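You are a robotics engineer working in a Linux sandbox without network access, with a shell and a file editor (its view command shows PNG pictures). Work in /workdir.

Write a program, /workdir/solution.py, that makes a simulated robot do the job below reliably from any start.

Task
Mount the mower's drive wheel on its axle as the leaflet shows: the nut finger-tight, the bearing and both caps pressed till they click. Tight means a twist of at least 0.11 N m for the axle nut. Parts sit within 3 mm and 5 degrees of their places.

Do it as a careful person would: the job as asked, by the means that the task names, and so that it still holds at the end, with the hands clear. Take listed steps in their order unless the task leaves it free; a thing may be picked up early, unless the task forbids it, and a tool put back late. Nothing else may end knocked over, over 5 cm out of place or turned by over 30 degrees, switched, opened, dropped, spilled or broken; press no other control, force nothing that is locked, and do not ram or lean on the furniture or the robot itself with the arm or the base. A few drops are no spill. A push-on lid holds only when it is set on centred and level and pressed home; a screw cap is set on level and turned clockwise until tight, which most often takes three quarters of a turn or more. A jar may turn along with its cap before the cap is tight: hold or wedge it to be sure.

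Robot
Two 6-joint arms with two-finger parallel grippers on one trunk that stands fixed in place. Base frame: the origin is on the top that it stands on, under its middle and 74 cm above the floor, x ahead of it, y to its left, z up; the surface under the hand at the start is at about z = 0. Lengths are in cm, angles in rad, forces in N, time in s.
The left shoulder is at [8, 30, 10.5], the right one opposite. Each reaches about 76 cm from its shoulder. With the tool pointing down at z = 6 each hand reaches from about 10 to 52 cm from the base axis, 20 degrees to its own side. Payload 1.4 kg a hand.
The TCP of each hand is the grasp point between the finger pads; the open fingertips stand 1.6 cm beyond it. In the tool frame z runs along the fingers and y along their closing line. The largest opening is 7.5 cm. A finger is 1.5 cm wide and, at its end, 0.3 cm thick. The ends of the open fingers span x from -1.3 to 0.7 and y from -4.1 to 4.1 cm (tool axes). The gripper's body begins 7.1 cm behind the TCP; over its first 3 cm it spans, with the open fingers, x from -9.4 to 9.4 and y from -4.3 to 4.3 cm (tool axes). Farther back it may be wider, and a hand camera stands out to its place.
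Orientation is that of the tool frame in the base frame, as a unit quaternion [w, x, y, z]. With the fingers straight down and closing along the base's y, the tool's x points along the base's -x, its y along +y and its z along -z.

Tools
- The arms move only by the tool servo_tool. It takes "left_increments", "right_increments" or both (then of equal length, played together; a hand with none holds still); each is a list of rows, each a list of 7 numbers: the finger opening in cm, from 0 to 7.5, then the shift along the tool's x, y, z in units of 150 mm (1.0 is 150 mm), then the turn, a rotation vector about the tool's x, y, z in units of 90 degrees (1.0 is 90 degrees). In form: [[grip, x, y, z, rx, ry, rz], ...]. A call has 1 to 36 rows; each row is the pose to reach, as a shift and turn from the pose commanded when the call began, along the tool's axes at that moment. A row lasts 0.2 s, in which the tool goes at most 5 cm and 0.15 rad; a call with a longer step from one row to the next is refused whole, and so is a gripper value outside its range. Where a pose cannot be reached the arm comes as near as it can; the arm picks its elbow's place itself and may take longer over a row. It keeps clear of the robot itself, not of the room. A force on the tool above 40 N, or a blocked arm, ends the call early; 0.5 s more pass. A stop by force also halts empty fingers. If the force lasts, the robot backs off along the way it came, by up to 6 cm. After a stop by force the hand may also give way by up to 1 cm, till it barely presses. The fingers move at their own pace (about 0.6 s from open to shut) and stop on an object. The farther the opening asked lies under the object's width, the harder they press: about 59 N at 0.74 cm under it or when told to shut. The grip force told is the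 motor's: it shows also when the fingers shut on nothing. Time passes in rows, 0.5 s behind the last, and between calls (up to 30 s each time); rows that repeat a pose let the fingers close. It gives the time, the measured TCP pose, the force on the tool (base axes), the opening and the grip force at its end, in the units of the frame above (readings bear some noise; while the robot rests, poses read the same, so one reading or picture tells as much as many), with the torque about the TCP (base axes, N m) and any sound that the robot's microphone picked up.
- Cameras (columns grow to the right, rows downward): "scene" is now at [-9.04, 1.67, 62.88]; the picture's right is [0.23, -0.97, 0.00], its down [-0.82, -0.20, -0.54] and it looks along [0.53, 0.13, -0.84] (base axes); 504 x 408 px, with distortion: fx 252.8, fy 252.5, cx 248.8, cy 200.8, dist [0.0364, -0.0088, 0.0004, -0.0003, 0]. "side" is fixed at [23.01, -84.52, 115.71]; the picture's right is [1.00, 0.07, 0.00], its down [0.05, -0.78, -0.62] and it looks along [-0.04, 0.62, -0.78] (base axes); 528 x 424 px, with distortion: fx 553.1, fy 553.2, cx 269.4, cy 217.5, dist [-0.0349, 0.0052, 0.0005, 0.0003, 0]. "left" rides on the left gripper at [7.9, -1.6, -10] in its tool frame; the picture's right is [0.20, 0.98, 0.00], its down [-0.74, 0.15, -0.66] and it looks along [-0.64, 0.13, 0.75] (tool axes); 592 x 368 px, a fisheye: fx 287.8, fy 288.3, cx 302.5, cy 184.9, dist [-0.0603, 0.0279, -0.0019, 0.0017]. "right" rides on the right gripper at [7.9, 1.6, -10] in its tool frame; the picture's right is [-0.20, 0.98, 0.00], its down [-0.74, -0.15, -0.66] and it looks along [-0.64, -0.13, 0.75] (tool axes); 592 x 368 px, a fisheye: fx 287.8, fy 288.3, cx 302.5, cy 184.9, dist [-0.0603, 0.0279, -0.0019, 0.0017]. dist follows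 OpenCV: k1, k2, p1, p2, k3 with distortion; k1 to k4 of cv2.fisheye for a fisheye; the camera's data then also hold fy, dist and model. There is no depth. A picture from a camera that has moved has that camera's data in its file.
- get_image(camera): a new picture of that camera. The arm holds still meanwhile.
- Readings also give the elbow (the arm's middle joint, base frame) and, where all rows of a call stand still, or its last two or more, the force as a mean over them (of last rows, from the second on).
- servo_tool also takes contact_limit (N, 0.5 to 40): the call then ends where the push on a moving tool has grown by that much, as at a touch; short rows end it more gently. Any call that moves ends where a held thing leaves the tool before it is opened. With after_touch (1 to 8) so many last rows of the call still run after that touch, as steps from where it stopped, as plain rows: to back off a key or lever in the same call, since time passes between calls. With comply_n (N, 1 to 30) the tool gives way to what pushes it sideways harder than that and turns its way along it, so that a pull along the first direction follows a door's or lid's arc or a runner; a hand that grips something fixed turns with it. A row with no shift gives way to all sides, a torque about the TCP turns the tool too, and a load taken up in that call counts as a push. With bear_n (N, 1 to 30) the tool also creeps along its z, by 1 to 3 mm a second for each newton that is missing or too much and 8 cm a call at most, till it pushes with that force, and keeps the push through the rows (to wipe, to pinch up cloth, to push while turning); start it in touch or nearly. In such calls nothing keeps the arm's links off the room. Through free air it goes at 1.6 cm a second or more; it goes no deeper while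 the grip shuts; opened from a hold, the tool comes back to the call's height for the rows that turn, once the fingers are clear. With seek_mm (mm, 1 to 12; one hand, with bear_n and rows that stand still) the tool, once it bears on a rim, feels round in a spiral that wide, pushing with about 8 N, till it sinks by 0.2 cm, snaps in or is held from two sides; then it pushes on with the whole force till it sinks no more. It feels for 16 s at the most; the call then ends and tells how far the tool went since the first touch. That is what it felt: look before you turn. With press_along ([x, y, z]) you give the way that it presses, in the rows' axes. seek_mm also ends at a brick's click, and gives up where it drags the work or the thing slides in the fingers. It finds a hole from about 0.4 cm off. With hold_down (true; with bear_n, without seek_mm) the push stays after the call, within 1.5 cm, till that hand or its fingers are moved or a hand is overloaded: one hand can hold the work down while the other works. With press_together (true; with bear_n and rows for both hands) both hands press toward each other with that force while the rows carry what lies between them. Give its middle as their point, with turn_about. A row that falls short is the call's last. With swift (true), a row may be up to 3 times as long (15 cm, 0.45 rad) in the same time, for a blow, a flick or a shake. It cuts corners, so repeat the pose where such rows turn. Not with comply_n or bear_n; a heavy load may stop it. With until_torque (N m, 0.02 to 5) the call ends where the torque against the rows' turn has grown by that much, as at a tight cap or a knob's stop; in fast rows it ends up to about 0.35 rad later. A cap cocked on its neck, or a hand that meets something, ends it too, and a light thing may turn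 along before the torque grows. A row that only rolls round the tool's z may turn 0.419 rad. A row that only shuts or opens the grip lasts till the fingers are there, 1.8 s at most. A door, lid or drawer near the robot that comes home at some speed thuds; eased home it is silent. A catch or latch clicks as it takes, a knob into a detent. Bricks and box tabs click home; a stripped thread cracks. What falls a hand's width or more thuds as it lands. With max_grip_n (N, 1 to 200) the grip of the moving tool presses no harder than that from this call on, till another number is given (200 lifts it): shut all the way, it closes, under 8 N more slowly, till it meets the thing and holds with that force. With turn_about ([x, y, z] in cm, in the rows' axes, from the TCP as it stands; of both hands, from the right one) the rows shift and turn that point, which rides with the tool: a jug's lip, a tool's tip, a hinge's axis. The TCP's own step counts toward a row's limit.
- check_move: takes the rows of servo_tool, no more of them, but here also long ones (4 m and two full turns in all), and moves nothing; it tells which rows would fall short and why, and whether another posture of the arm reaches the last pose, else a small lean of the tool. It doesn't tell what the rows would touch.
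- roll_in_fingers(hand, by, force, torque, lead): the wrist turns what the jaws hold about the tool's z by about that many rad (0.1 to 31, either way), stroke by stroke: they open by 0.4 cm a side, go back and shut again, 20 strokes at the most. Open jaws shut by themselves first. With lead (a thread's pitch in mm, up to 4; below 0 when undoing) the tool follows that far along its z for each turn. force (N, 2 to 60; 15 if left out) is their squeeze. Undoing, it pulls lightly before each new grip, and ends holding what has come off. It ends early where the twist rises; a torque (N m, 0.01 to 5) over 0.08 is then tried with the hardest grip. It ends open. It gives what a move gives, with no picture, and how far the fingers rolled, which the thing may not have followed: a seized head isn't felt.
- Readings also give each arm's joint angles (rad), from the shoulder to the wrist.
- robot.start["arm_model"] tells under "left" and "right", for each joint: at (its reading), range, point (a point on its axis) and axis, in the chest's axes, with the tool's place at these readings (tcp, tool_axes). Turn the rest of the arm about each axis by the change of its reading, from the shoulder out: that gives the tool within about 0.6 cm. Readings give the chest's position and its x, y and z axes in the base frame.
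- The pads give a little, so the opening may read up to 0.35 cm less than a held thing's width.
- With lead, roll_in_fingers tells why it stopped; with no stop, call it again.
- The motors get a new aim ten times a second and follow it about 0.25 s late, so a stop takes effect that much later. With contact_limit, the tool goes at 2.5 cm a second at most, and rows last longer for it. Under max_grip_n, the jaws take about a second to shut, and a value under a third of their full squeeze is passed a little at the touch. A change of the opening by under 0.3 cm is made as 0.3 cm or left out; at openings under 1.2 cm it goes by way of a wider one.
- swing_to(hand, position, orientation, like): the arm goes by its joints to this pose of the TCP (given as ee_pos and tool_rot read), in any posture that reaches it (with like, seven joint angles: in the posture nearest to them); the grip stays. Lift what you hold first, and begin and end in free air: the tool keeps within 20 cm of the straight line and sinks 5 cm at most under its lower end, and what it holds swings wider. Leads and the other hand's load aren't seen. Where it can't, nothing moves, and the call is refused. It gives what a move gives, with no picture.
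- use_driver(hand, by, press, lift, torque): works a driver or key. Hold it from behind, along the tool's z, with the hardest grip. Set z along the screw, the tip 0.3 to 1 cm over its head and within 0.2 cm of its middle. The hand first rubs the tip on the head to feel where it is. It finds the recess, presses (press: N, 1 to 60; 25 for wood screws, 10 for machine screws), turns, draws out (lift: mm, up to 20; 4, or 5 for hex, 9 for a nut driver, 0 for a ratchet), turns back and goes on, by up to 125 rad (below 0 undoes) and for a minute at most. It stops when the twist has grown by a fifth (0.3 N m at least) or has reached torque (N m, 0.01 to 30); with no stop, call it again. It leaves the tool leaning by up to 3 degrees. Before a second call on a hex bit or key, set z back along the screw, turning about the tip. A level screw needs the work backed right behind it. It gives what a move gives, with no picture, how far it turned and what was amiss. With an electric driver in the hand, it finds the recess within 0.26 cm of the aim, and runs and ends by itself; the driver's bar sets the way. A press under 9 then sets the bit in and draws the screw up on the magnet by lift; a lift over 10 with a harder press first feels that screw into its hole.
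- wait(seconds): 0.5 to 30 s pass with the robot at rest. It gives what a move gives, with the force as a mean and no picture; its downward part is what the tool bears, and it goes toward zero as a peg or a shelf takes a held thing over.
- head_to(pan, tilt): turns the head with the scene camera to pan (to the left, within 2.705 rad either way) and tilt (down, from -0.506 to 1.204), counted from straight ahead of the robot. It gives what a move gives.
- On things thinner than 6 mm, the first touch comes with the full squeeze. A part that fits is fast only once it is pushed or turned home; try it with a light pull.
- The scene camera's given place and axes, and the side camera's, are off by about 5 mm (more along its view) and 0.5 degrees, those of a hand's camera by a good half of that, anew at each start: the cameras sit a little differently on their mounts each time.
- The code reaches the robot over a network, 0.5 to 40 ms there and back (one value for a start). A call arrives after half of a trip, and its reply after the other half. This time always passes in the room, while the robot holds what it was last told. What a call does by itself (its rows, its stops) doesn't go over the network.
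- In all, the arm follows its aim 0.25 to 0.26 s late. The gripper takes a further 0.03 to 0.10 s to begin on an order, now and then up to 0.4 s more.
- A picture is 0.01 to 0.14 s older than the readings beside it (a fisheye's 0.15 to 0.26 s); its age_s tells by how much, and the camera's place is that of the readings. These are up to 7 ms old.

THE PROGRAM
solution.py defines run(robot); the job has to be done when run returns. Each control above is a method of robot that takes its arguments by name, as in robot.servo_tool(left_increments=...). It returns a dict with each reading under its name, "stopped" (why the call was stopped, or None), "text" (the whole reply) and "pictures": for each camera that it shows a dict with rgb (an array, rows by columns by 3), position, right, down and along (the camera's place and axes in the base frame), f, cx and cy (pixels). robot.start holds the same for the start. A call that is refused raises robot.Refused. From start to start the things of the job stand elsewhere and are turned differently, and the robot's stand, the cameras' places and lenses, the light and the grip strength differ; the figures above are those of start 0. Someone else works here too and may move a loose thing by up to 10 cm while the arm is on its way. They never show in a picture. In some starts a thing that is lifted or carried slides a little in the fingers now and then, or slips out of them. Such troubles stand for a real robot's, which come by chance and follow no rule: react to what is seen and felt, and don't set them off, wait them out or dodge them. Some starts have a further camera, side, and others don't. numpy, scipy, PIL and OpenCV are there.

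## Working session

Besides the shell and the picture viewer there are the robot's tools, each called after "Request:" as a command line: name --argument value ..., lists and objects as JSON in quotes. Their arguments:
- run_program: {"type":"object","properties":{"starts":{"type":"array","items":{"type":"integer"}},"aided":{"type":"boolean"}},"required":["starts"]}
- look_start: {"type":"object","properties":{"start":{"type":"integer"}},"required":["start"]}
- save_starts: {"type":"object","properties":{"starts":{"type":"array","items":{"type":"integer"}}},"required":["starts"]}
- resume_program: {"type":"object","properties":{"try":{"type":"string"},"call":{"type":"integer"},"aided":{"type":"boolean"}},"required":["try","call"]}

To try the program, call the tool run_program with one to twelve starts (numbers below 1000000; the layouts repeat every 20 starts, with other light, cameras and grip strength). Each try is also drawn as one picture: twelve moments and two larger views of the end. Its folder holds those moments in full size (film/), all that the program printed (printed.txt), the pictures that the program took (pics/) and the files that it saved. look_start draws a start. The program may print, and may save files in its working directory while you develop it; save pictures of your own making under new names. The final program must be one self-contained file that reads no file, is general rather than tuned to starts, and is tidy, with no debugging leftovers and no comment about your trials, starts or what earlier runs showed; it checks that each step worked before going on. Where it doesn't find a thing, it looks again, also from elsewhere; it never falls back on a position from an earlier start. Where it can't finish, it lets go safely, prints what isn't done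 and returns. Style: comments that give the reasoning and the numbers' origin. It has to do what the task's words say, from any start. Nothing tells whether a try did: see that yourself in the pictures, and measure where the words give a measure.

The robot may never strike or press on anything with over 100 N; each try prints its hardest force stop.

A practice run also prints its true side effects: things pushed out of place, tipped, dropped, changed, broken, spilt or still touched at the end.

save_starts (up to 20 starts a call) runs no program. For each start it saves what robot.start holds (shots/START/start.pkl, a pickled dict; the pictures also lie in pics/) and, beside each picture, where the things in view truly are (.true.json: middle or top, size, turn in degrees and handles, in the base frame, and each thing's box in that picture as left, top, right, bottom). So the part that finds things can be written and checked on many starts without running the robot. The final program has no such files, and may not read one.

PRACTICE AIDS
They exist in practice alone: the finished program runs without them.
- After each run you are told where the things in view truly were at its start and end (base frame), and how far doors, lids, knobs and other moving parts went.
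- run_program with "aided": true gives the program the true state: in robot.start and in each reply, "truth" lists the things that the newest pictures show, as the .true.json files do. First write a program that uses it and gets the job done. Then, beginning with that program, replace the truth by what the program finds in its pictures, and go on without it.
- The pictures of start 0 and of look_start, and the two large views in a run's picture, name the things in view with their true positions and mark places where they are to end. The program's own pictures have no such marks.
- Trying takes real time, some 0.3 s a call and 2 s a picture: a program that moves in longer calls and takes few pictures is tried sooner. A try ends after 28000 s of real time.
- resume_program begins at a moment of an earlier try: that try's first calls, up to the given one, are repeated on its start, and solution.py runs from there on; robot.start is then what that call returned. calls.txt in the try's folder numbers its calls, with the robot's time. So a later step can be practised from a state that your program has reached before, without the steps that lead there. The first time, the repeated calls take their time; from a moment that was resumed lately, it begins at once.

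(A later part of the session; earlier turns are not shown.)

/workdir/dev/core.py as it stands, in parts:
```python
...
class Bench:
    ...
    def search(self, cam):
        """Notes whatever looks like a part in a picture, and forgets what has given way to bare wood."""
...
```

Request:
run_program --starts '[1055,1056,1057,1058,1060,1061,1062,1063,1065,1069,1079,1092]'

```text
start 1055: the program ran to its end; ended at 828 s after 500 calls; force stops 0; side effects: none; picture: runs/053_start1055/film.png
truly, at the start (base frame, cm): dust shield middle [42.4, -3.5, 0.8], turned -8.0 degrees; pinion gear middle [35.4, 9.0, 0.7], turned 148.0 degrees; drive wheel middle [24.6, 52.2, 2.2], turned -22.0 degrees; pinion cap middle [26.1, 21.0, 0.5], turned 63.0 degrees; wheel bearing middle [47.9, -21.3, 0.6], turned -58.0 degrees; axle nut middle [22.5, -9.4, 0.6], turned -39.0 degrees; hub cap middle [26.0, 7.6, 1.5], turned 155.0 degrees; carburetor middle [40.7, -39.5, 2.6], turned -102.0 degrees; insulator block middle [30.7, -39.3, 0.7], turned -82.0 degrees; carburetor gasket middle [37.0, -50.0, 1.5], turned -90.0 degrees; spacer plate middle [43.5, -50.0, 1.6], turned -90.0 degrees; gasket stand middle [37.0, -50.0, 0.7], turned -90.0 degrees; port gasket middle [30.5, -50.0, 1.5], turned -90.0 degrees; wheel leaflet middle [65.9, 25.0, 13.3], turned -90.0 degrees; hank of rope middle [69.0, -23.0, 4.4], turned -84.0 degrees
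truly, at the end (base frame, cm): dust shield middle [31.5, 26.1, 3.1], turned -91.0 degrees; pinion gear middle [36.5, 26.0, 3.3], turned -141.0 degrees; drive wheel middle [31.5, 26.0, 4.9], turned -73.0 degrees; pinion cap middle [36.5, 26.0, 4.5], turned 91.0 degrees; wheel bearing middle [31.5, 26.0, 6.7], turned 108.0 degrees; axle nut middle [31.5, 26.0, 8.0], turned 69.0 degrees; hub cap middle [31.5, 26.0, 7.6], turned -145.0 degrees; port gasket middle [30.5, -50.0, 1.5], turned -90.0 degrees; insulator block middle [30.7, -39.3, 0.7], turned -82.0 degrees; carburetor gasket middle [37.0, -50.0, 1.5], turned -90.0 degrees; gasket stand middle [37.0, -50.0, 0.7], turned -90.0 degrees; carburetor middle [40.7, -39.5, 2.6], turned -102.0 degrees; spacer plate middle [43.5, -50.0, 1.6], turned -90.0 degrees
The drive wheel is mounted.

start 1056: the program ran to its end; ended at 896 s after 533 calls; force stops 0; side effects: none; picture: runs/053_start1056/film.png
truly, at the start (base frame, cm): dust shield middle [39.1, -5.2, 0.8], turned -120.0 degrees; pinion gear middle [35.7, -21.8, 0.7], turned -75.0 degrees; drive wheel middle [30.9, 46.9, 2.2], turned 114.0 degrees; pinion cap middle [21.3, -19.3, 0.5], turned -153.0 degrees; wheel bearing middle [15.4, -19.1, 0.6], turned 173.0 degrees; axle nut middle [48.3, 20.0, 0.6], turned 135.0 degrees; hub cap middle [11.9, 2.6, 1.5], turned -56.0 degrees; carburetor middle [40.7, -39.5, 2.6], turned -102.0 degrees; insulator block middle [30.7, -39.3, 0.7], turned -82.0 degrees; wheel leaflet middle [62.7, 35.4, 13.3], turned -90.0 degrees; carburetor gasket middle [37.0, -50.0, 1.5], turned -90.0 degrees; spacer plate middle [43.5, -50.0, 1.6], turned -90.0 degrees; gasket stand middle [37.0,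 -50.0, 0.7], turned -90.0 degrees; port gasket middle [30.5, -50.0, 1.5], turned -90.0 degrees; hank of rope middle [69.0, -23.0, 4.4], turned -84.0 degrees
truly, at the end (base frame, cm): dust shield middle [31.5, 26.1, 3.1], turned -90.0 degrees; pinion gear middle [36.5, 26.0, 3.3], turned 37.0 degrees; drive wheel middle [31.5, 26.0, 4.9], turned 74.0 degrees; pinion cap middle [36.5, 26.0, 4.5], turned -112.0 degrees; wheel bearing middle [31.5, 26.0, 6.7], turned 43.0 degrees; hub cap middle [31.5, 26.0, 7.6], turned 95.0 degrees; port gasket middle [30.5, -50.0, 1.5], turned -90.0 degrees; insulator block middle [30.7, -39.3, 0.7], turned -82.0 degrees; carburetor gasket middle [37.0, -50.0, 1.5], turned -90.0 degrees; gasket stand middle [37.0, -50.0, 0.7], turned -90.0 degrees; carburetor middle [40.7, -39.5, 2.6], turned -102.0 degrees; spacer plate middle [43.5, -50.0, 1.6], turned -90.0 degrees; air cleaner base middle [30.5, -87.0, 0.6], turned -86.0 degrees
Trouble: the left arm was stopped: stopped in row 1 (left hand): the arm was blocked (arm near the robot's body); the commanded pose is now the measured one
The drive wheel is mounted.

start 1057: the program ran to its end; ended at 934 s after 558 calls; force stops 0; side effects: none; picture: runs/053_start1057/film.png
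truly, at the start (base frame, cm): dust shield middle [29.4, -4.9, 0.8], turned 79.0 degrees; pinion gear middle [19.9, -19.2, 0.7], turned 142.0 degrees; drive wheel middle [29.1, 49.4, 2.2], turned -80.0 degrees; pinion cap middle [40.4, -18.1, 0.5], turned 10.0 degrees; wheel bearing middle [41.9, 12.5, 0.6], turned -81.0 degrees; axle nut middle [13.9, -19.4, 0.6], turned -114.0 degrees; hub cap middle [6.5, 8.4, 1.5], turned -158.0 degrees; hank of rope middle [59.0, -33.0, 4.4], turned -84.0 degrees; wheel leaflet middle [55.9, 15.0, 13.3], turned -90.0 degrees; carburetor middle [30.7, -49.5, 2.6], turned -102.0 degrees; insulator block middle [20.7, -49.3, 0.7], turned -82.0 degrees; spacer plate middle [33.5, -60.0, 1.6], turned -90.0 degrees; carburetor gasket middle [27.0, -60.0, 1.5], turned -90.0 degrees; gasket stand middle [27.0, -60.0, 0.7], turned -90.0 degrees; paint can middle [56.0, 64.0, 7.9], turned -70.0 degrees
truly, at the end (base frame, cm): dust shield middle [21.5, 16.1, 3.1], turned -90.0 degrees; pinion gear middle [26.5, 16.0, 3.3], turned -151.0 degrees; drive wheel middle [21.5, 16.0, 4.9], turned -166.0 degrees; wheel bearing middle [21.5, 16.0, 6.7], turned -124.0 degrees; axle nut middle [21.5, 16.0, 8.0], turned 39.0 degrees; hub cap middle [21.5, 16.0, 7.6], turned 166.0 degrees; insulator block middle [20.7, -49.3, 0.7], turned -82.0 degrees; port gasket middle [20.5, -60.0, 1.5], turned -90.0 degrees; carburetor gasket middle [27.0, -60.0, 1.5], turned -90.0 degrees; carburetor middle [30.7, -49.5, 2.6], turned -102.0 degrees; gasket stand middle [27.0, -60.0, 0.7], turned -90.0 degrees; spacer plate middle [33.5, -60.0, 1.6], turned -90.0 degrees
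The drive wheel is mounted.

start 1058: the program ran to its end; ended at 956 s after 571 calls; force stops 0; side effects: none; picture: runs/053_start1058/film.png
truly, at the start (base frame, cm): dust shield middle [45.5, -13.4, 0.8], turned -61.0 degrees; pinion gear middle [16.9, -28.4, 0.7], turned -61.0 degrees; drive wheel middle [28.0, 39.9, 2.2], turned -106.0 degrees; pinion cap middle [22.4, 4.9, 0.5], turned -146.0 degrees; wheel bearing middle [27.9, -11.8, 0.6], turned -86.0 degrees; axle nut middle [28.6, 1.3, 0.6], turned 90.0 degrees; hub cap middle [50.5, -34.0, 1.5], turned -178.0 degrees; wheel leaflet middle [57.7, 25.8, 13.3], turned -106.0 degrees; carburetor middle [40.7, -49.5, 2.6], turned -102.0 degrees; insulator block middle [30.7, -49.3, 0.7], turned -82.0 degrees; hank of rope middle [69.0, -33.0, 4.4], turned -84.0 degrees; carburetor gasket middle [37.0, -60.0, 1.5], turned -90.0 degrees; spacer plate middle [43.5, -60.0, 1.6], turned -90.0 degrees; gasket stand middle [37.0, -60.0, 0.7], turned -90.0 degrees; port gasket middle [30.5, -60.0, 1.5], turned -90.0 degrees; paint can middle [66.0, 64.0, 7.9], turned -70.0 degrees
truly, at the end (base frame, cm): dust shield middle [31.5, 16.1, 3.1], turned -90.0 degrees; pinion gear middle [36.5, 16.0, 3.3], turned -34.0 degrees; drive wheel middle [31.5, 16.0, 4.9], turned -147.0 degrees; pinion cap middle [36.5, 16.0, 4.5], turned 93.0 degrees; wheel bearing middle [31.5, 16.0, 6.7], turned -26.0 degrees; axle nut middle [31.5, 16.0, 8.0], turned 166.0 degrees; hub cap middle [31.5, 16.0, 7.6], turned -50.0 degrees; insulator block middle [30.7, -49.3, 0.7], turned -82.0 degrees; port gasket middle [30.5, -60.0, 1.5], turned -90.0 degrees; carburetor gasket middle [37.0, -60.0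, 1.5], turned -90.0 degrees; gasket stand middle [37.0, -60.0, 0.7], turned -90.0 degrees; carburetor middle [40.7, -49.5, 2.6], turned -102.0 degrees; spacer plate middle [43.5, -60.0, 1.6], turned -90.0 degrees
The drive wheel is mounted.

start 1060: the program ran to its end; ended at 912 s after 550 calls; force stops 0; side effects: none; picture: runs/053_start1060/film.png
truly, at the start (base frame, cm): dust shield middle [43.4, -21.3, 0.8], turned -85.0 degrees; pinion gear middle [36.3, 16.4, 0.7], turned 13.0 degrees; drive wheel middle [29.0, 44.9, 2.2], turned -28.0 degrees; pinion cap middle [28.9, -14.9, 0.5], turned 43.0 degrees; wheel bearing middle [42.4, 3.8, 0.6], turned 32.0 degrees; axle nut middle [30.4, -35.9, 0.6], turned 153.0 degrees; hub cap middle [11.6, -3.9, 1.5], turned 25.0 degrees; wheel leaflet middle [57.9, 20.5, 13.3], turned -84.0 degrees; carburetor middle [35.7, -49.5, 2.6], turned -102.0 degrees; hank of rope middle [64.0, -33.0, 4.4], turned -84.0 degrees; insulator block middle [25.7, -49.3, 0.7], turned -82.0 degrees; spacer plate middle [38.5, -60.0, 1.6], turned -90.0 degrees; carburetor gasket middle [32.0, -60.0, 1.5], turned -90.0 degrees; gasket stand middle [32.0, -60.0, 0.7], turned -90.0 degrees; port gasket middle [25.5, -60.0, 1.5], turned -90.0 degrees; paint can middle [61.0, 64.0, 7.9], turned -70.0 degrees
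truly, at the end (base frame, cm): dust shield middle [26.5, 16.0, 3.1], turned -90.0 degrees; pinion gear middle [31.5, 16.0, 3.3], turned -21.0 degrees; drive wheel middle [26.5, 16.0, 4.9], turned -99.0 degrees; pinion cap middle [31.5, 16.0, 4.5], turned 92.0 degrees; wheel bearing middle [26.5, 16.0, 6.7], turned 91.0 degrees; axle nut middle [26.5, 16.0, 8.0], turned 108.0 degrees; hub cap middle [26.5, 16.0, 7.6], turned 83.0 degrees; insulator block middle [25.7, -49.3, 0.7], turned -82.0 degrees; port gasket middle [25.5, -60.0, 1.5], turned -90.0 degrees; carburetor gasket middle [32.0, -60.0, 1.5], turned -90.0 degrees; gasket stand middle [32.0, -60.0, 0.7], turned -90.0 degrees; carburetor middle [35.7, -49.5, 2.6], turned -102.0 degrees; spacer plate middle [38.5, -60.0, 1.6], turned -90.0 degrees
The drive wheel is mounted.

start 1061: the program ran to its end; ended at 911 s after 549 calls; force stops 0; side effects: none; picture: runs/053_start1061/film.png
truly, at the start (base frame, cm): dust shield middle [32.7, -5.4, 0.8], turned -83.0 degrees; pinion gear middle [45.9, 24.8, 0.7], turned 4.0 degrees; drive wheel middle [24.8, 53.2, 2.2], turned 34.0 degrees; pinion cap middle [23.0, 26.1, 0.5], turned 138.0 degrees; wheel bearing middle [16.9, 17.9, 0.6], turned -138.0 degrees; axle nut middle [13.7, -11.0, 0.6], turned 89.0 degrees; hub cap middle [48.9, -6.4, 1.5], turned -66.0 degrees; carburetor middle [40.7, -39.5, 2.6], turned -102.0 degrees; insulator block middle [30.7, -39.3, 0.7], turned -82.0 degrees; carburetor gasket middle [37.0, -50.0, 1.5], turned -90.0 degrees; wheel leaflet middle [63.1, 34.1, 13.3], turned -80.0 degrees; spacer plate middle [43.5, -50.0, 1.6], turned -90.0 degrees; gasket stand middle [37.0, -50.0, 0.7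], turned -90.0 degrees; port gasket middle [30.5, -50.0, 1.5], turned -90.0 degrees; hank of rope middle [69.0, -23.0, 4.4], turned -84.0 degrees
truly, at the end (base frame, cm): dust shield middle [31.5, 26.1, 3.1], turned -91.0 degrees; pinion gear middle [36.5, 26.0, 3.3], turned 100.0 degrees; drive wheel middle [31.5, 26.0, 4.9], turned -25.0 degrees; pinion cap middle [36.5, 26.0, 4.5], turned -146.0 degrees; wheel bearing middle [31.5, 26.0, 6.7], turned -48.0 degrees; axle nut middle [31.5, 26.0, 8.0], turned 102.0 degrees; hub cap middle [31.5, 26.0, 7.6], turned 24.0 degrees; port gasket middle [30.5, -50.0, 1.5], turned -90.0 degrees; insulator block middle [30.7, -39.3, 0.7], turned -82.0 degrees; carburetor gasket middle [37.0, -50.0, 1.5], turned -90.0 degrees; gasket stand middle [37.0, -50.0, 0.7], turned -90.0 degrees; carburetor middle [40.7, -39.5, 2.6], turned -102.0 degrees; spacer plate middle [43.5, -50.0, 1.6], turned -90.0 degrees; air cleaner base middle [30.5, -87.0, 0.6], turned -86.0 degrees
The drive wheel is mounted.

start 1062: the program ran to its end; ended at 831 s after 495 calls; force stops 0; side effects: none; picture: runs/053_start1062/film.png
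truly, at the start (base frame, cm): dust shield middle [43.3, 15.3, 0.8], turned -74.0 degrees; pinion gear middle [17.3, 28.4, 0.7], turned 13.0 degrees; drive wheel middle [19.1, 62.4, 2.2], turned -138.0 degrees; pinion cap middle [25.6, 13.2, 0.5], turned -117.0 degrees; wheel bearing middle [22.3, 22.8, 0.6], turned -28.0 degrees; axle nut middle [23.7, -9.4, 0.6], turned 6.0 degrees; hub cap middle [18.4, 2.8, 1.5], turned -144.0 degrees; carburetor middle [40.7, -29.5, 2.6], turned -102.0 degrees; insulator block middle [30.7, -29.3, 0.7], turned -82.0 degrees; carburetor gasket middle [37.0, -40.0, 1.5], turned -90.0 degrees; spacer plate middle [43.5, -40.0, 1.6], turned -90.0 degrees; gasket stand middle [37.0, -40.0, 0.7], turned -90.0 degrees; port gasket middle [30.5, -40.0, 1.5], turned -90.0 degrees; wheel leaflet middle [64.5, 33.9, 13.3], turned -89.0 degrees; hank of rope middle [69.0, -13.0, 4.4], turned -84.0 degrees; carburetor leaflet middle [65.9, -63.0, 13.3], turned -90.0 degrees
truly, at the end (base frame, cm): dust shield middle [31.5, 36.1, 3.1], turned -91.0 degrees; pinion gear middle [36.5, 36.0, 3.3], turned -81.0 degrees; drive wheel middle [31.5, 36.0, 4.9], turned 162.0 degrees; pinion cap middle [36.5, 36.0, 4.5], turned -67.0 degrees; wheel bearing middle [31.5, 36.0, 6.7], turned 49.0 degrees; axle nut middle [31.5, 36.0, 8.0], turned -150.0 degrees; hub cap middle [31.5, 36.0, 7.6], turned -74.0 degrees; port gasket middle [30.5, -40.0, 1.5], turned -90.0 degrees; carburetor gasket middle [37.0, -40.0, 1.5], turned -90.0 degrees; gasket stand middle [37.0, -40.0, 0.7], turned -90.0 degrees; insulator block middle [30.7, -29.3, 0.7], turned -82.0 degrees; spacer plate middle [43.5, -40.0, 1.6], turned -90.0 degrees; air cleaner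 base middle [30.5, -77.0, 0.6], turned -86.0 degrees; carburetor middle [40.7, -29.5, 2.6], turned -102.0 degrees; foam pad middle [39.5, -77.0, 0.5], turned -85.0 degrees
The drive wheel is mounted.

start 1063: the program ran to its end; ended at 953 s after 572 calls; force stops 0; side effects: none; picture: runs/053_start1063/film.png
truly, at the start (base frame, cm): dust shield middle [35.9, -6.4, 0.8], turned 139.0 degrees; pinion gear middle [20.0, -0.7, 0.7], turned 26.0 degrees; drive wheel middle [37.2, 36.6, 2.2], turned 100.0 degrees; pinion cap middle [25.2, 10.6, 0.5], turned 125.0 degrees; wheel bearing middle [27.0, -22.4, 0.6], turned -172.0 degrees; axle nut middle [26.3, -36.9, 0.6], turned 123.0 degrees; hub cap middle [37.4, -27.9, 1.5], turned 105.0 degrees; carburetor middle [40.7, -49.5, 2.6], turned -102.0 degrees; insulator block middle [30.7, -49.3, 0.7], turned -82.0 degrees; hank of rope middle [69.0, -33.0, 4.4], turned -84.0 degrees; wheel leaflet middle [64.4, 10.0, 13.3], turned -95.0 degrees; carburetor gasket middle [37.0, -60.0, 1.5], turned -90.0 degrees; spacer plate middle [43.5, -60.0, 1.6], turned -90.0 degrees; gasket stand middle [37.0, -60.0, 0.7], turned -90.0 degrees; port gasket middle [30.5, -60.0, 1.5], turned -90.0 degrees; paint can middle [66.0, 64.0, 7.9], turned -70.0 degrees
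truly, at the end (base frame, cm): dust shield middle [31.5, 16.0, 3.1], turned -89.0 degrees; pinion gear middle [36.5, 16.0, 3.3], turned 71.0 degrees; drive wheel middle [31.5, 16.0, 4.9], turned 60.0 degrees; pinion cap middle [36.5, 16.0, 4.5], turned -164.0 degrees; wheel bearing middle [31.5, 16.0, 6.7], turned -41.0 degrees; axle nut middle [31.5, 16.0, 8.0], turned -1.0 degrees; hub cap middle [31.5, 16.0, 7.6], turned -94.0 degrees; insulator block middle [30.7, -49.3, 0.7], turned -82.0 degrees; port gasket middle [30.5, -60.0, 1.5], turned -90.0 degrees; carburetor gasket middle [37.0, -60.0, 1.5], turned -90.0 degrees; gasket stand middle [37.0, -60.0, 0.7], turned -90.0 degrees; carburetor middle [40.7, -49.5, 2.6], turned -102.0 degrees; spacer plate middle [43.5, -60.0, 1.6], turned -90.0 degrees
The drive wheel is mounted.

start 1065: the program ran to its end; ended at 992 s after 622 calls; force stops 1, the hardest at 40 N; side effects: none; picture: runs/053_start1065/film.png
truly, at the start (base frame, cm): dust shield middle [31.3, -6.4, 0.8], turned -162.0 degrees; pinion gear middle [41.5, -23.3, 0.7], turned 51.0 degrees; drive wheel middle [27.1, 45.3, 2.2], turned 66.0 degrees; pinion cap middle [45.3, -2.5, 0.5], turned 154.0 degrees; wheel bearing middle [19.6, -22.3, 0.6], turned 59.0 degrees; axle nut middle [12.5, 12.1, 0.6], turned -138.0 degrees; hub cap middle [12.4, -5.3, 1.5], turned 59.0 degrees; carburetor middle [35.7, -49.5, 2.6], turned -102.0 degrees; wheel leaflet middle [60.2, 13.8, 13.3], turned -89.0 degrees; hank of rope middle [64.0, -33.0, 4.4], turned -84.0 degrees; insulator block middle [25.7, -49.3, 0.7], turned -82.0 degrees; spacer plate middle [38.5, -60.0, 1.6], turned -90.0 degrees; carburetor gasket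 middle [32.0, -60.0, 1.5], turned -90.0 degrees; gasket stand middle [32.0, -60.0, 0.7], turned -90.0 degrees; port gasket middle [25.5, -60.0, 1.5], turned -90.0 degrees; paint can middle [61.0, 64.0, 7.9], turned -70.0 degrees
truly, at the end (base frame, cm): dust shield middle [26.6, 16.0, 3.1], turned -90.0 degrees; pinion gear middle [31.5, 16.0, 3.3], turned 178.0 degrees; drive wheel middle [26.5, 16.0, 4.9], turned -1.0 degrees; wheel bearing middle [26.5, 16.0, 6.7], turned 136.0 degrees; axle nut middle [26.5, 16.0, 8.0], turned -11.0 degrees; hub cap middle [26.5, 16.0, 7.6], turned 99.0 degrees; insulator block middle [25.7, -49.3, 0.7], turned -82.0 degrees; port gasket middle [25.5, -60.0, 1.5], turned -90.0 degrees; carburetor gasket middle [32.0, -60.0, 1.5], turned -90.0 degrees; gasket stand middle [32.0, -60.0, 0.7], turned -90.0 degrees; carburetor middle [35.7, -49.5, 2.6], turned -102.0 degrees; spacer plate middle [38.5, -60.0, 1.6], turned -90.0 degrees
Trouble: the left arm was stopped: stopped in row 1 (left hand): the force on the tool passed its limit at 40 N (the readings are from after the stop); the commanded pose is now the measured one
Trouble: the pinion gear is not to be made out where it was seen
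Trouble: the right arm was stopped: stopped in row 8 (right hand): the held thing left the tool; the commanded pose is now the measured one
The drive wheel is mounted.

start 1069: the program ran to its end; ended at 909 s after 575 calls; force stops 0; side effects: none; picture: runs/053_start1069/film.png
truly, at the start (base frame, cm): dust shield middle [26.6, -16.3, 0.8], turned -78.0 degrees; pinion gear middle [40.4, 19.8, 0.7], turned 141.0 degrees; drive wheel middle [60.5, 22.1, 2.2], turned 26.0 degrees; pinion cap middle [23.4, 14.4, 0.5], turned -80.0 degrees; wheel bearing middle [11.0, -19.6, 0.6], turned 51.0 degrees; axle nut middle [17.5, -35.0, 0.6], turned -149.0 degrees; hub cap middle [12.3, 16.8, 1.5], turned -40.0 degrees; hank of rope middle [25.5, -50.9, 4.4], turned -129.0 degrees; wheel leaflet middle [62.5, -10.5, 13.3], turned -136.0 degrees; carburetor middle [-6.2, -42.6, 2.6], turned -147.0 degrees
truly, at the end (base frame, cm): dust shield middle [33.6, 10.3, 3.1], turned -134.0 degrees; pinion gear middle [37.1, 6.7, 3.3], turned 14.0 degrees; drive wheel middle [33.6, 10.3, 4.9], turned -9.0 degrees; pinion cap middle [37.1, 6.7, 4.5], turned -175.0 degrees; wheel bearing middle [33.6, 10.3, 6.7], turned 45.0 degrees; hub cap middle [33.6, 10.3, 7.6], turned -75.0 degrees; hank of rope middle [25.5, -50.9, 4.4], turned -129.0 degrees; carburetor middle [-6.2, -42.6, 2.6], turned -147.0 degrees; spacer plate middle [-11.6, -52.0, 1.6], turned -135.0 degrees; insulator block middle [-13.2, -35.4, 0.7], turned -127.0 degrees; carburetor gasket middle [-16.2, -47.4, 1.5], turned -135.0 degrees; gasket stand middle [-16.3, -47.4, 0.7], turned -135.0 degrees; port gasket middle [-20.8, -42.8, 1.5], turned -135.0 degrees
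The drive wheel is mounted.

start 1079: the program ran to its end; ended at 850 s after 511 calls; force stops 0; side effects: none; picture: runs/053_start1079/film.png
truly, at the start (base frame, cm): dust shield middle [31.2, -10.9, 0.8], turned -60.0 degrees; pinion gear middle [17.4, 0.5, 0.7], turned 73.0 degrees; drive wheel middle [26.4, 45.4, 2.2], turned 130.0 degrees; pinion cap middle [32.9, 4.7, 0.5], turned 175.0 degrees; wheel bearing middle [0.9, -9.8, 0.6], turned 141.0 degrees; axle nut middle [8.9, -5.5, 0.6], turned -29.0 degrees; hub cap middle [34.2, -29.0, 1.5], turned -150.0 degrees; wheel leaflet middle [54.7, 15.3, 13.3], turned -92.0 degrees; hank of rope middle [59.0, -33.0, 4.4], turned -84.0 degrees; carburetor middle [30.7, -49.5, 2.6], turned -102.0 degrees; insulator block middle [20.7, -49.3, 0.7], turned -82.0 degrees; spacer plate middle [33.5, -60.0, 1.6], turned -90.0 degrees; carburetor gasket middle [27.0, -60.0, 1.5], turned -90.0 degrees; gasket stand middle [27.0, -60.0, 0.7], turned -90.0 degrees; port gasket middle [20.5, -60.0, 1.5], turned -90.0 degrees; paint can middle [56.0, 64.0, 7.9], turned -70.0 degrees
truly, at the end (base frame, cm): dust shield middle [21.5, 16.0, 3.1], turned -90.0 degrees; pinion gear middle [26.5, 16.0, 3.3], turned 125.0 degrees; drive wheel middle [21.5, 16.0, 4.9], turned 60.0 degrees; pinion cap middle [26.5, 16.0, 4.5], turned 145.0 degrees; wheel bearing middle [21.5, 16.0, 6.7], turned -82.0 degrees; axle nut middle [21.5, 16.0, 8.0], turned 158.0 degrees; hub cap middle [21.5, 16.0, 7.6], turned -40.0 degrees; insulator block middle [20.7, -49.3, 0.7], turned -82.0 degrees; port gasket middle [20.5, -60.0, 1.5], turned -90.0 degrees; carburetor gasket middle [27.0, -60.0, 1.5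], turned -90.0 degrees; carburetor middle [30.7, -49.5, 2.6], turned -102.0 degrees; gasket stand middle [27.0, -60.0, 0.7], turned -90.0 degrees; spacer plate middle [33.5, -60.0, 1.6], turned -90.0 degrees
The drive wheel is mounted.

start 1092: the program ran to its end; ended at 877 s after 540 calls; force stops 0; side effects: none; picture: runs/053_start1092/film.png
truly, at the start (base frame, cm): dust shield middle [33.1, -43.4, 0.8], turned 94.0 degrees; pinion gear middle [36.2, -28.5, 0.7], turned 23.0 degrees; drive wheel middle [22.4, 5.1, 2.2], turned -124.0 degrees; pinion cap middle [20.0, -28.1, 0.5], turned 73.0 degrees; wheel bearing middle [25.1, -24.9, 0.6], turned -153.0 degrees; axle nut middle [15.7, -60.9, 0.6], turned -33.0 degrees; hub cap middle [57.1, -54.0, 1.5], turned -47.0 degrees; paint can middle [66.0, 34.0, 7.9], turned -70.0 degrees; wheel leaflet middle [57.6, -3.9, 13.3], turned -71.0 degrees
truly, at the end (base frame, cm): dust shield middle [31.5, -14.0, 3.1], turned -90.0 degrees; pinion gear middle [36.5, -14.0, 3.3], turned 70.0 degrees; drive wheel middle [31.5, -14.0, 4.9], turned -155.0 degrees; pinion cap middle [36.5, -14.0, 4.5], turned 147.0 degrees; wheel bearing middle [31.5, -14.0, 6.7], turned -63.0 degrees; axle nut middle [31.5, -14.0, 8.0], turned 171.0 degrees; hub cap middle [31.5, -14.0, 7.6], turned 51.0 degrees; insulator block middle [30.7, -79.3, 0.7], turned -82.0 degrees; paint can middle [66.0, 34.0, 7.9], turned -70.0 degrees; carburetor middle [40.7, -79.5, 2.6], turned -102.0 degrees
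Trouble: the hub cap does not slide on
The drive wheel is mounted.
```

```bash
cd /workdir && python3 - <<'E'
import glob,re,numpy as np
d={}
for f in sorted(glob.glob('runs/053_*/log.txt')):
    for l in open(f):
        m=re.search(r'trails \[([^\]]*)\] \[([^\]]*)\] (.*)',l)
        if m:
            v=np.abs(np.array(m[1].split(),float)).max(); d.setdefault(m[3],[]).append(v)
            if v>24.9: print(f[5:19],l.strip()[:130])
for k,v in d.items(): print(k,len(v),np.percentile(v,[50,90,99,100]))
E
for s in 1056 1065; do echo == $s; grep -v -e calibrate -e "  fit " runs/053_start$s/log.txt | grep -B12 -A8 -m1 "TROUBLE" | cut -c1-210; done
```

```text
053_start1055/ [101 143s]   trails [ -4.  22. -28.  17.  -6.  -6.] [-0.15 -0.02  0.34] None
053_start1055/ [225 288s]   trails [  0. -28.  -1.   2.   4.  -0.] [ 0.13 -0.08 -0.71] drive wheel
053_start1058/ [504 869s]   trails [ -3.   3.  28. -15.  -2.  -5.] [0.29 0.1  0.82] None
053_start1058/ [531 910s]   trails [ -1.  23. -25.  -0.   0.  10.] [-0.22  0.63  0.1 ] None
053_start1061/ [258 328s]   trails [  3. -26.  -7.   1.   5.   6.] [-0.01  0.04 -0.76] drive wheel
053_start1061/ [476 823s]   trails [  6.  18. -30.  18.  -2.   9.] [ 0.04 -0.38  0.08] None
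053_start1061/ [549 911s]   trails [-25. -18.  21.  -4.  -2. -11.] [0.56 0.3  0.15] None
053_start1062/ [300 379s]   trails [  6.  25. -27.   9.  -1.  -3.] [0.08 0.46 0.36] None
053_start1069/ [238 298s]   trails [ -0. -18. -14. -41.   0.   1.] [-1.32 -0.25 -1.16] drive wheel
053_start1092/ [228 297s]   trails [ -6. -25. -13.  -5.  -5.  -6.] [-0.32 -0.07 -1.07] drive wheel
None 615 [10.   16.   22.86 30.  ]
pinion cap 18 [12.   15.9  18.83 19.  ]
dust shield 14 [11.  13.7 14.  14. ]
pinion gear 16 [11. 16. 17. 17.]
drive wheel 13 [12.   27.6  39.44 41.  ]
wheel bearing 22 [10.   14.9  19.74 21.  ]
axle nut 19 [12. 15. 15. 15.]
hub cap 19 [11.   14.2  16.64 17.  ]
== 1056
[490 840s] == saved before_hub_cap at call 490 real 1182
[491 840s] choose hub cap 3 left True lean 0
[492 840s]   travel left 0 [[31.0, 26.3, 15.5], [12.2, 3.7, 8.0], [12.3, 3.3, 7.5]]
[493 844s]   trails [-0. 11.  2. -2.  2.  1.] [-0.03 -0.03  0.34] None
[495 844s] choose hub cap 7 left True lean 8
[496 844s]   travel left 0 [[10.9, 9.6, 8.0], [10.4, 9.5, 8.0], [11.9, 2.7, 6.1]]
[497 850s]   trails [ -5.   6.  -3. -13.   0.  -0.] [-0.17  0.35  0.08] None
[499 852s]   settled 1 [ 0.01  0.02  0.05  0.06  0.01 -0.32] lag [ -4.1   6.    8.  -10.7  -0.4  -0.1]
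[501 854s]   settled 0 [-0.07 -0.02  0.08  0.36  0.14  0.01] lag [ -4.1   6.    8.  -10.7  -0.4  -0.1]
[502 856s]    call servo_tool {'max_grip_n': 200} stopped: None {}
[503 856s]   load moved [ 0.03 -0.04  0.02 -0.69  0.44 -0.  ] opening 4.83
[504 856s]    call servo_tool {} stopped: stopped in row 1 (left hand): the arm was blocked (arm near the robot's body); the commanded pose is now the measured one {'stops so far': 1}
[504 856s] TROUBLE hub cap the left arm was stopped: stopped in row 1 (left hand): the arm was blocked (arm near the robot's body); the commanded pose is now the measured one
[505 857s]    call servo_tool {} stopped: None {'stops so far': 1}
[506 860s]    call servo_tool {} stopped: None {'stops so far': 1}
[507 860s]   travel left 0 [[11.9, 2.8, 8.0], [30.8, 26.4, 15.5], [30.8, 26.4, 12.3]]
[508 865s]    call servo_tool {} stopped: None {'stops so far': 1}
[509 867s]    call servo_tool {} stopped: None {'stops so far': 1}
[509 867s]   trails [  0. -10.   9.  -8.   2.   7.] [ 0.05 -0.01 -0.  ] hub cap
[510 867s]   load moved [-0.   -0.01 -0.03 -0.2   0.42  0.  ] opening 4.83
[510 867s]   seat moved [ 0.14  0.11 -0.04  0.07 -0.12 -0.  ] 86
== 1065
[123 164s]   lower 6.84 at [ 0.08 -0.02  7.02 -0.33 -0.29  0.16] F [1.5, -1.6, 0.6]
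[124 165s]   lower 6.59 at [ 0.04  0.04  6.76 -0.25 -0.21  0.16] F [0.5, -0.6, 1.0]
[125 167s]   lower 6.14 at [ 0.05 -0.05  6.33 -0.41 -0.21  0.24] F [-0.4, 0.1, 0.4]
[126 168s]   lower 5.14 at [ 0.03 -0.05  5.25 -0.33 -0.29  0.08] F [0.2, -0.3, 0.2]
[127 169s]   lower 4.92 at [-0.04  0.04  4.99 -0.17 -0.12  0.08] F [-0.8, 0.3, 0.6]
[128 170s]   lower 3.92 at [ 0.01  0.04  4.02 -0.08 -0.36 -0.08] F [0.4, 0.2, 0.7]
[129 171s]   lower 3.61 at [ 0.02  0.05  3.75 -0.08 -0.36 -0.08] F [-1.2, 0.1, 1.1]
[130 173s]   lower 2.61 at [ 0.05 -0.01  2.7  -0.08 -0.35 -0.08] F [0.3, 0.2, 0.4]
[131 174s]   lower 2.31 at [-0.01  0.05  2.36 -0.08 -0.35 -0.08] F [0.3, -0.3, 0.5]
[132 176s]   lower 1.01 at [ 0.02  0.05  0.99  0.24  0.14 -0.07] F [0.1, 0.8, 0.8]
[133 178s]   lower -0.60 at [ 0.07  0.01 -0.    0.24  0.15  0.01] F [1.9, -1.1, 6.8]
[134 178s]    call servo_tool {'max_grip_n': 200} stopped: stopped in row 1 (left hand): the force on the tool passed its limit at 40 N (the readings are from after the stop); the commanded pose is now the meas
[134 178s] TROUBLE dust shield the left arm was stopped: stopped in row 1 (left hand): the force on the tool passed its limit at 40 N (the readings are from after the stop); the commanded pose is now the measur
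[135 180s]    call servo_tool {} stopped: None {'stops so far': '1, the hardest at 40 N'}
[136 181s]    call servo_tool {} stopped: None {'stops so far': '1, the hardest at 40 N'}
[137 184s]    call servo_tool {} stopped: None {'stops so far': '1, the hardest at 40 N'}
[139 184s]   travel left 0 [[26.9, 16.9, 12.0], [26.9, 17.0, 13.5], [26.9, 17.0, 13.5]]
[140 187s]    call servo_tool {} stopped: None {'stops so far': '1, the hardest at 40 N'}
[140 187s]   trails [ -5.   8. -13.  15.  -2.   9.] [ 0.   -0.06 -0.13] None
[141 187s]   seat moved [ 0.    0.05 -0.02  0.07  0.01  0.18] 134
[141 187s]   seated [ 0.03  0.01 -0.01 -0.19 -0.6   0.69]
```

```bash
cd /workdir && grep -v -e calibrate runs/053_start1092/log.txt | awk '/before_hub_cap/,0' | cut -c1-170 | head -100
```

```text
[426 737s] == saved before_hub_cap at call 426 real 1083
[427 737s] choose hub cap 19 right False lean 32
[428 737s]   travel right 0 [[31.9, -13.2, 15.5], [44.4, -47.0, 12.0], [55.9, -52.1, 7.6]]
[429 744s]   trails [  3.  21. -19.   1.   1.  -6.] [-0.35 -0.01  0.48] None
[430 744s]   fit 92 pic 68 hub cap: share 1.00 seen 1.00 [ 57.72 -53.23   0.08  -0.22  -0.15  -0.  ]
[431 744s] choose hub cap 20 right False lean 32
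[432 744s]   travel right 0 [[57.0, -52.8, 6.3]]
[433 747s]   trails [  3.  17. -17.  -2.   0.  -3.] [-0.37  0.02  0.34] None
[436 750s]   settled 1 [-0.01  0.07 -0.02 -0.23  0.08 -0.14] lag [  5.4  21.5 -15.5  -4.    1.5  -3.7]
[437 750s]   fit 93 pic 69 hub cap: share 0.98 seen 1.00 [ 57.8  -53.06   0.05  -0.21  -0.36  -0.23]
[443 757s]   settled 4 [-0.1  -0.06 -0.12  0.02 -0.35 -0.07] lag [  6.1   6.  -23.4   6.5  -4.6   3.3]
[444 758s]    call servo_tool {'max_grip_n': 200} stopped: None {}
[445 758s]   load moved [ 0.03  0.02  0.08 -0.47 -1.29 -0.  ] opening 4.86
[445 758s]   fit 94 pic 70 held hub cap: share 0.89 seen 0.73 [ 57.71 -53.11   0.11  -0.37  -1.22   0.5 ]
[447 760s]   load moved [-0.   -0.01 -0.   -0.5   0.03 -0.  ] opening 4.86
[447 760s]   fit 95 pic 71 held hub cap: share 0.98 seen 0.73 [ 57.21 -53.09   1.96  -0.48  -0.14   0.36]
[449 760s]   travel right 0 [[44.4, -47.1, 5.7], [32.3, -35.9, 5.1], [32.3, -35.9, 5.1]]
[450 765s]   trails [  5.  -3.   5.  -2.  -8. -12.] [ 0.04 -0.23  0.08] hub cap
[451 765s]   load moved [ 0.01 -0.01  0.   -0.07 -0.29  0.  ] opening 4.86
[451 765s]   fit 96 pic 72 held hub cap: share 0.96 seen 0.73 [ 33.07 -36.25   2.61   0.01  -0.3   18.87]
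[452 767s]   lower 1.30 at [-0.22 -0.13  1.61 -0.03 -0.03 -0.98] F [-0.1, -0.7, 2.7]
[453 769s]   lower 0.60 at [-0.2  -0.    0.78 -0.21 -0.06 -0.43] F [-1.2, -1.2, 1.3]
[454 770s]   lower -0.30 at [ 0.37 -0.27  0.14 -0.65 -0.84 -0.08] F [-0.5, -0.6, 4.0]
[455 772s]    call servo_tool {'max_grip_n': 200} stopped: None {}
[457 774s] choose hub cap 7 right True lean 16
[458 774s]   travel right 0 [[33.0, -36.0, 7.6]]
[459 777s]   trails [  7.  15. -15.   3.   5.  -2.] [-0.36 -0.03 -0.02] None
[460 777s]   fit 97 pic 73 hub cap: share 1.00 seen 1.00 [ 33.52 -36.19   0.05   0.07  -0.15  19.93]
[461 777s] choose hub cap 7 right True lean 16
[462 777s]   travel right 0 [[33.1, -36.1, 6.3]]
[463 779s]   trails [ 5. 16.  0. -7.  4. -2.] [-0.14 -0.05  0.4 ] None
[465 781s]   settled 1 [-0.15  0.07 -0.02 -0.19 -0.29 -0.25] lag [ 4.8 11.7  0.9 -7.7  2.7 -0.9]
[466 781s]   fit 98 pic 74 hub cap: share 0.97 seen 1.00 [ 33.54 -36.17   0.05   0.14  -0.23  19.84]
[467 783s]   settled 0 [-0.04  0.01  0.09 -0.15  0.14 -0.07] lag [ 4.8 11.7  0.9 -7.7  2.7 -0.9]
[468 785s]    call servo_tool {'max_grip_n': 200} stopped: None {}
[469 785s]   load moved [-0.02 -0.05  0.02 -0.4  -0.38 -0.  ] opening 4.83
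[469 785s]   fit 99 pic 75 held hub cap: share 0.91 seen 0.72 [ 33.48 -36.26   0.08  -0.27  -0.48  19.87]
[471 787s]   load moved [ 0.01  0.01 -0.01  0.14 -0.55  0.  ] opening 4.83
[471 787s]   fit 100 pic 76 held hub cap: share 0.96 seen 0.72 [ 33.04 -36.11   2.68   0.24  -0.36  19.59]
[472 787s]   travel right 0 [[32.3, -36.0, 12.0], [31.6, -13.6, 15.5], [31.6, -13.6, 12.3]]
[473 792s]   trails [  5.  -3.   8. -10.  -6. -11.] [ 0.07 -0.22  0.13] hub cap
[474 792s]   load moved [ 0.02 -0.02 -0.03 -0.5  -0.1  -0.  ] opening 4.83
[474 792s]   fit 101 pic 77 held hub cap: share 0.90 seen 0.75 [ 31.78 -13.35   9.58   0.02  -0.17  99.05]
[474 792s]   seat moved [-0.06  0.22 -0.03  0.11  0.08 -0.  ] 89
[474 792s]   fit 102 pic 77 seat: share 0.96 seen 0.55 [ 31.71 -13.03   2.67   0.11   0.08   0.05]
[475 794s]   lower 2.57 at [-0.2  -0.    2.74 -0.25  0.05 -0.81] F [1.5, -1.0, 0.8]
[476 795s]   lower 2.12 at [-0.16 -0.02  2.41  0.03  0.23 -0.54] F [1.1, -1.0, 1.0]
[477 797s]   lower 1.77 at [ 0.02 -0.    1.84 -0.03 -0.18 -0.44] F [0.3, 0.6, 1.7]
[478 797s]   load moved [-0.    0.01  0.03 -0.16 -0.32  0.  ] opening 4.83
[478 797s]   fit 103 pic 78 held hub cap: share 1.00 seen 0.72 [ 31.7  -13.06   7.99   0.55  -0.59  99.61]
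[478 797s]   seat moved [-0.04  0.22 -0.02  0.08  0.14 -0.  ] 87
[478 797s]   fit 104 pic 78 seat: share 0.97 seen 0.54 [ 31.73 -13.04   2.68   0.08   0.14   0.05]
[479 798s]   lower 1.47 at [ 0.08  0.07  1.48 -0.05 -0.22  0.15] F [0.7, -0.1, 2.5]
[480 799s]   lower 1.22 at [ 0.1  -0.01  1.24 -0.19 -0.26  0.37] F [-1.5, -1.3, 0.1]
[481 800s]   lower 0.77 at [ 0.1  -0.07  0.92 -0.06 -0.22  0.22] F [1.0, 1.1, 2.9]
[482 801s]   lower -0.23 at [ 0.09 -0.14  0.74 -0.57 -0.48  0.1 ] F [3.2, 1.1, 8.6]
[483 803s]   lower 1.67 at [-0.06  0.1   1.31  0.2   0.03  0.32] F [-1.7, -2.6, -1.5]
[484 804s]   lower 1.42 at [-0.03  0.14  1.26  0.4   0.13  0.33] F [-3.1, -2.5, -2.5]
[485 805s]   lower 1.17 at [ 0.06  0.05  1.12  0.38  0.28 -0.26] F [0.9, 1.6, 0.6]
[486 806s]   lower 0.77 at [ 0.1  -0.16  0.97 -0.07  0.11  0.03] F [1.6, 1.7, 3.0]
[487 808s]   lower -0.23 at [ 0.09 -0.22  0.91 -1.08 -0.14 -0.06] F [1.5, 0.7, 8.3]
[488 810s]   lower 1.67 at [ 0.07  0.07  1.41 -0.01  0.2   0.12] F [-0.6, 0.5, -1.0]
[489 811s]   lower 1.42 at [ 0.07  0.06  1.41 -0.01  0.2   0.12] F [-1.7, -0.2, -2.2]
[490 812s]   lower 1.17 at [-0.    0.02  1.41 -0.02  0.2   0.12] F [-1.0, 0.4, -0.6]
[491 814s]   lower 0.77 at [ 0.06 -0.22  1.21 -0.42 -0.26  0.03] F [0.5, 0.4, 2.4]
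[492 815s]   lower -0.23 at [ 0.07 -0.25  1.18 -0.99 -0.41  0.05] F [1.0, 1.2, 8.7]
[493 817s]   lower 1.67 at [-0.03 -0.08  1.49  0.35 -0.54  0.13] F [-2.9, -1.6, -2.1]
[494 818s]   lower 1.42 at [-0.01 -0.21  1.49 -0.1  -0.06 -0.28] F [-0.6, -1.3, -1.3]
[495 819s]   lower 1.17 at [ 0.05 -0.11  1.26  0.01 -0.01 -0.28] F [2.7, 0.3, 1.3]
[496 820s]   lower 0.77 at [ 0.09 -0.31  0.92 -0.54 -0.24  0.01] F [3.7, 1.8, 1.9]
[497 822s]   lower -0.23 at [ 0.03 -0.36  0.77 -1.51 -0.09 -0.04] F [2.3, 0.0, 5.9]
[498 824s]   lower 1.67 at [ 0.03  0.25  1.67 -0.46  0.34  0.06] F [-3.1, -0.5, -1.3]
[499 825s]   lower 1.42 at [-0.1   0.15  1.45  0.03  0.18 -0.2 ] F [-3.6, -0.8, -1.2]
[500 826s]   lower 1.17 at [-0.08  0.09  1.22  0.22  0.28 -0.12] F [-2.4, -0.7, -1.1]
[501 827s]   lower 0.77 at [ 0.14 -0.29  1.09 -0.5  -0.39  0.35] F [0.6, 0.9, 2.6]
[502 828s]   lower -0.23 at [ 0.26 -0.31  1.02 -0.95 -1.01  0.27] F [0.8, -0.6, 8.2]
[503 830s]   lower 1.67 at [ 0.11 -0.2   1.31  0.42 -0.46  0.3 ] F [-1.0, -1.1, -2.3]
[504 831s]   lower 1.42 at [ 0.06 -0.23  1.4   0.01 -0.4   0.34] F [2.4, 1.2, 0.4]
[505 832s]   lower 1.17 at [ 0.01 -0.03  1.3   0.12 -0.04 -0.1 ] F [3.5, 1.0, 0.7]
[506 833s]   lower 0.77 at [ 0.01 -0.04  1.21 -0.09 -0.14 -0.11] F [4.0, 0.9, 3.9]
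[507 835s]   lower -0.23 at [ 0.03 -0.07  1.17 -1.16 -0.56 -0.21] F [3.2, 0.2, 9.0]
[508 837s]   lower 1.67 at [-0.08  0.07  1.77 -0.42 -0.2  -0.24] F [-2.3, -2.3, -1.8]
[509 838s]   lower 1.42 at [ 0.01  0.06  1.69 -0.42 -0.19 -0.14] F [-1.0, -1.3, -0.3]
[510 839s]   lower 1.17 at [-0.01  0.02  1.33  0.12 -0.03  0.06] F [-0.9, -1.2, -0.2]
[511 840s]   lower 0.77 at [ 0.04 -0.12  0.96 -0.24 -0.06  0.12] F [2.0, -0.3, 1.8]
[512 841s]   lower -0.23 at [ 0.09 -0.08  0.93 -0.5  -0.33  0.09] F [2.8, -0.4, 8.7]
[512 841s] TROUBLE hub cap the hub cap does not slide on
[515 844s]   travel right 0 [[31.6, -13.5, 12.3]]
[516 846s]   trails [ 2. -7. -7.  4.  2. -5.] [-0.07 -0.03 -0.37] hub cap
[517 846s]   load moved [-0.02 -0.   -0.05  0.93  1.38 -0.  ] opening 4.83
[517 846s]   fit 105 pic 79 held hub cap: share 0.96 seen 0.73 [ 31.63 -13.08   9.13   0.18   2.32  99.66]
[517 846s]   seat moved [ 0.03  0.13 -0.02  0.06  0.07 -0.  ] 89
[517 846s]   fit 106 pic 79 seat: share 0.96 seen 0.55 [ 31.79 -13.13   2.68   0.06   0.07   0.05]
[518 848s]   lower 2.57 at [ 0.03  0.12  2.46  0.73  0.32 -0.39] F [1.6, 2.1, 0.5]
[519 849s]   lower 2.12 at [-0.03  0.08  2.09  0.38  0.26 -0.52] F [3.4, 2.4, 2.2]
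[520 850s]   lower 1.77 at [ 0.   -0.02  1.73  0.12  0.21 -0.03] F [2.2, 2.3, 1.4]
[521 850s]   load moved [-0.03  0.02  0.03  0.3   0.52 -0.  ] opening 4.83
[521 850s]   fit 107 pic 80 held hub cap: share 1.00 seen 0.73 [ 31.78 -13.15   7.91  -0.09   0.78  99.96]
[521 850s]   seat moved [ 0.07  0.09 -0.01  0.11  0.1  -0.  ] 86
[521 850s]   fit 108 pic 80 seat: share 0.97 seen 0.53 [ 31.84 -13.17   2.69   0.11   0.1    0.05]
```

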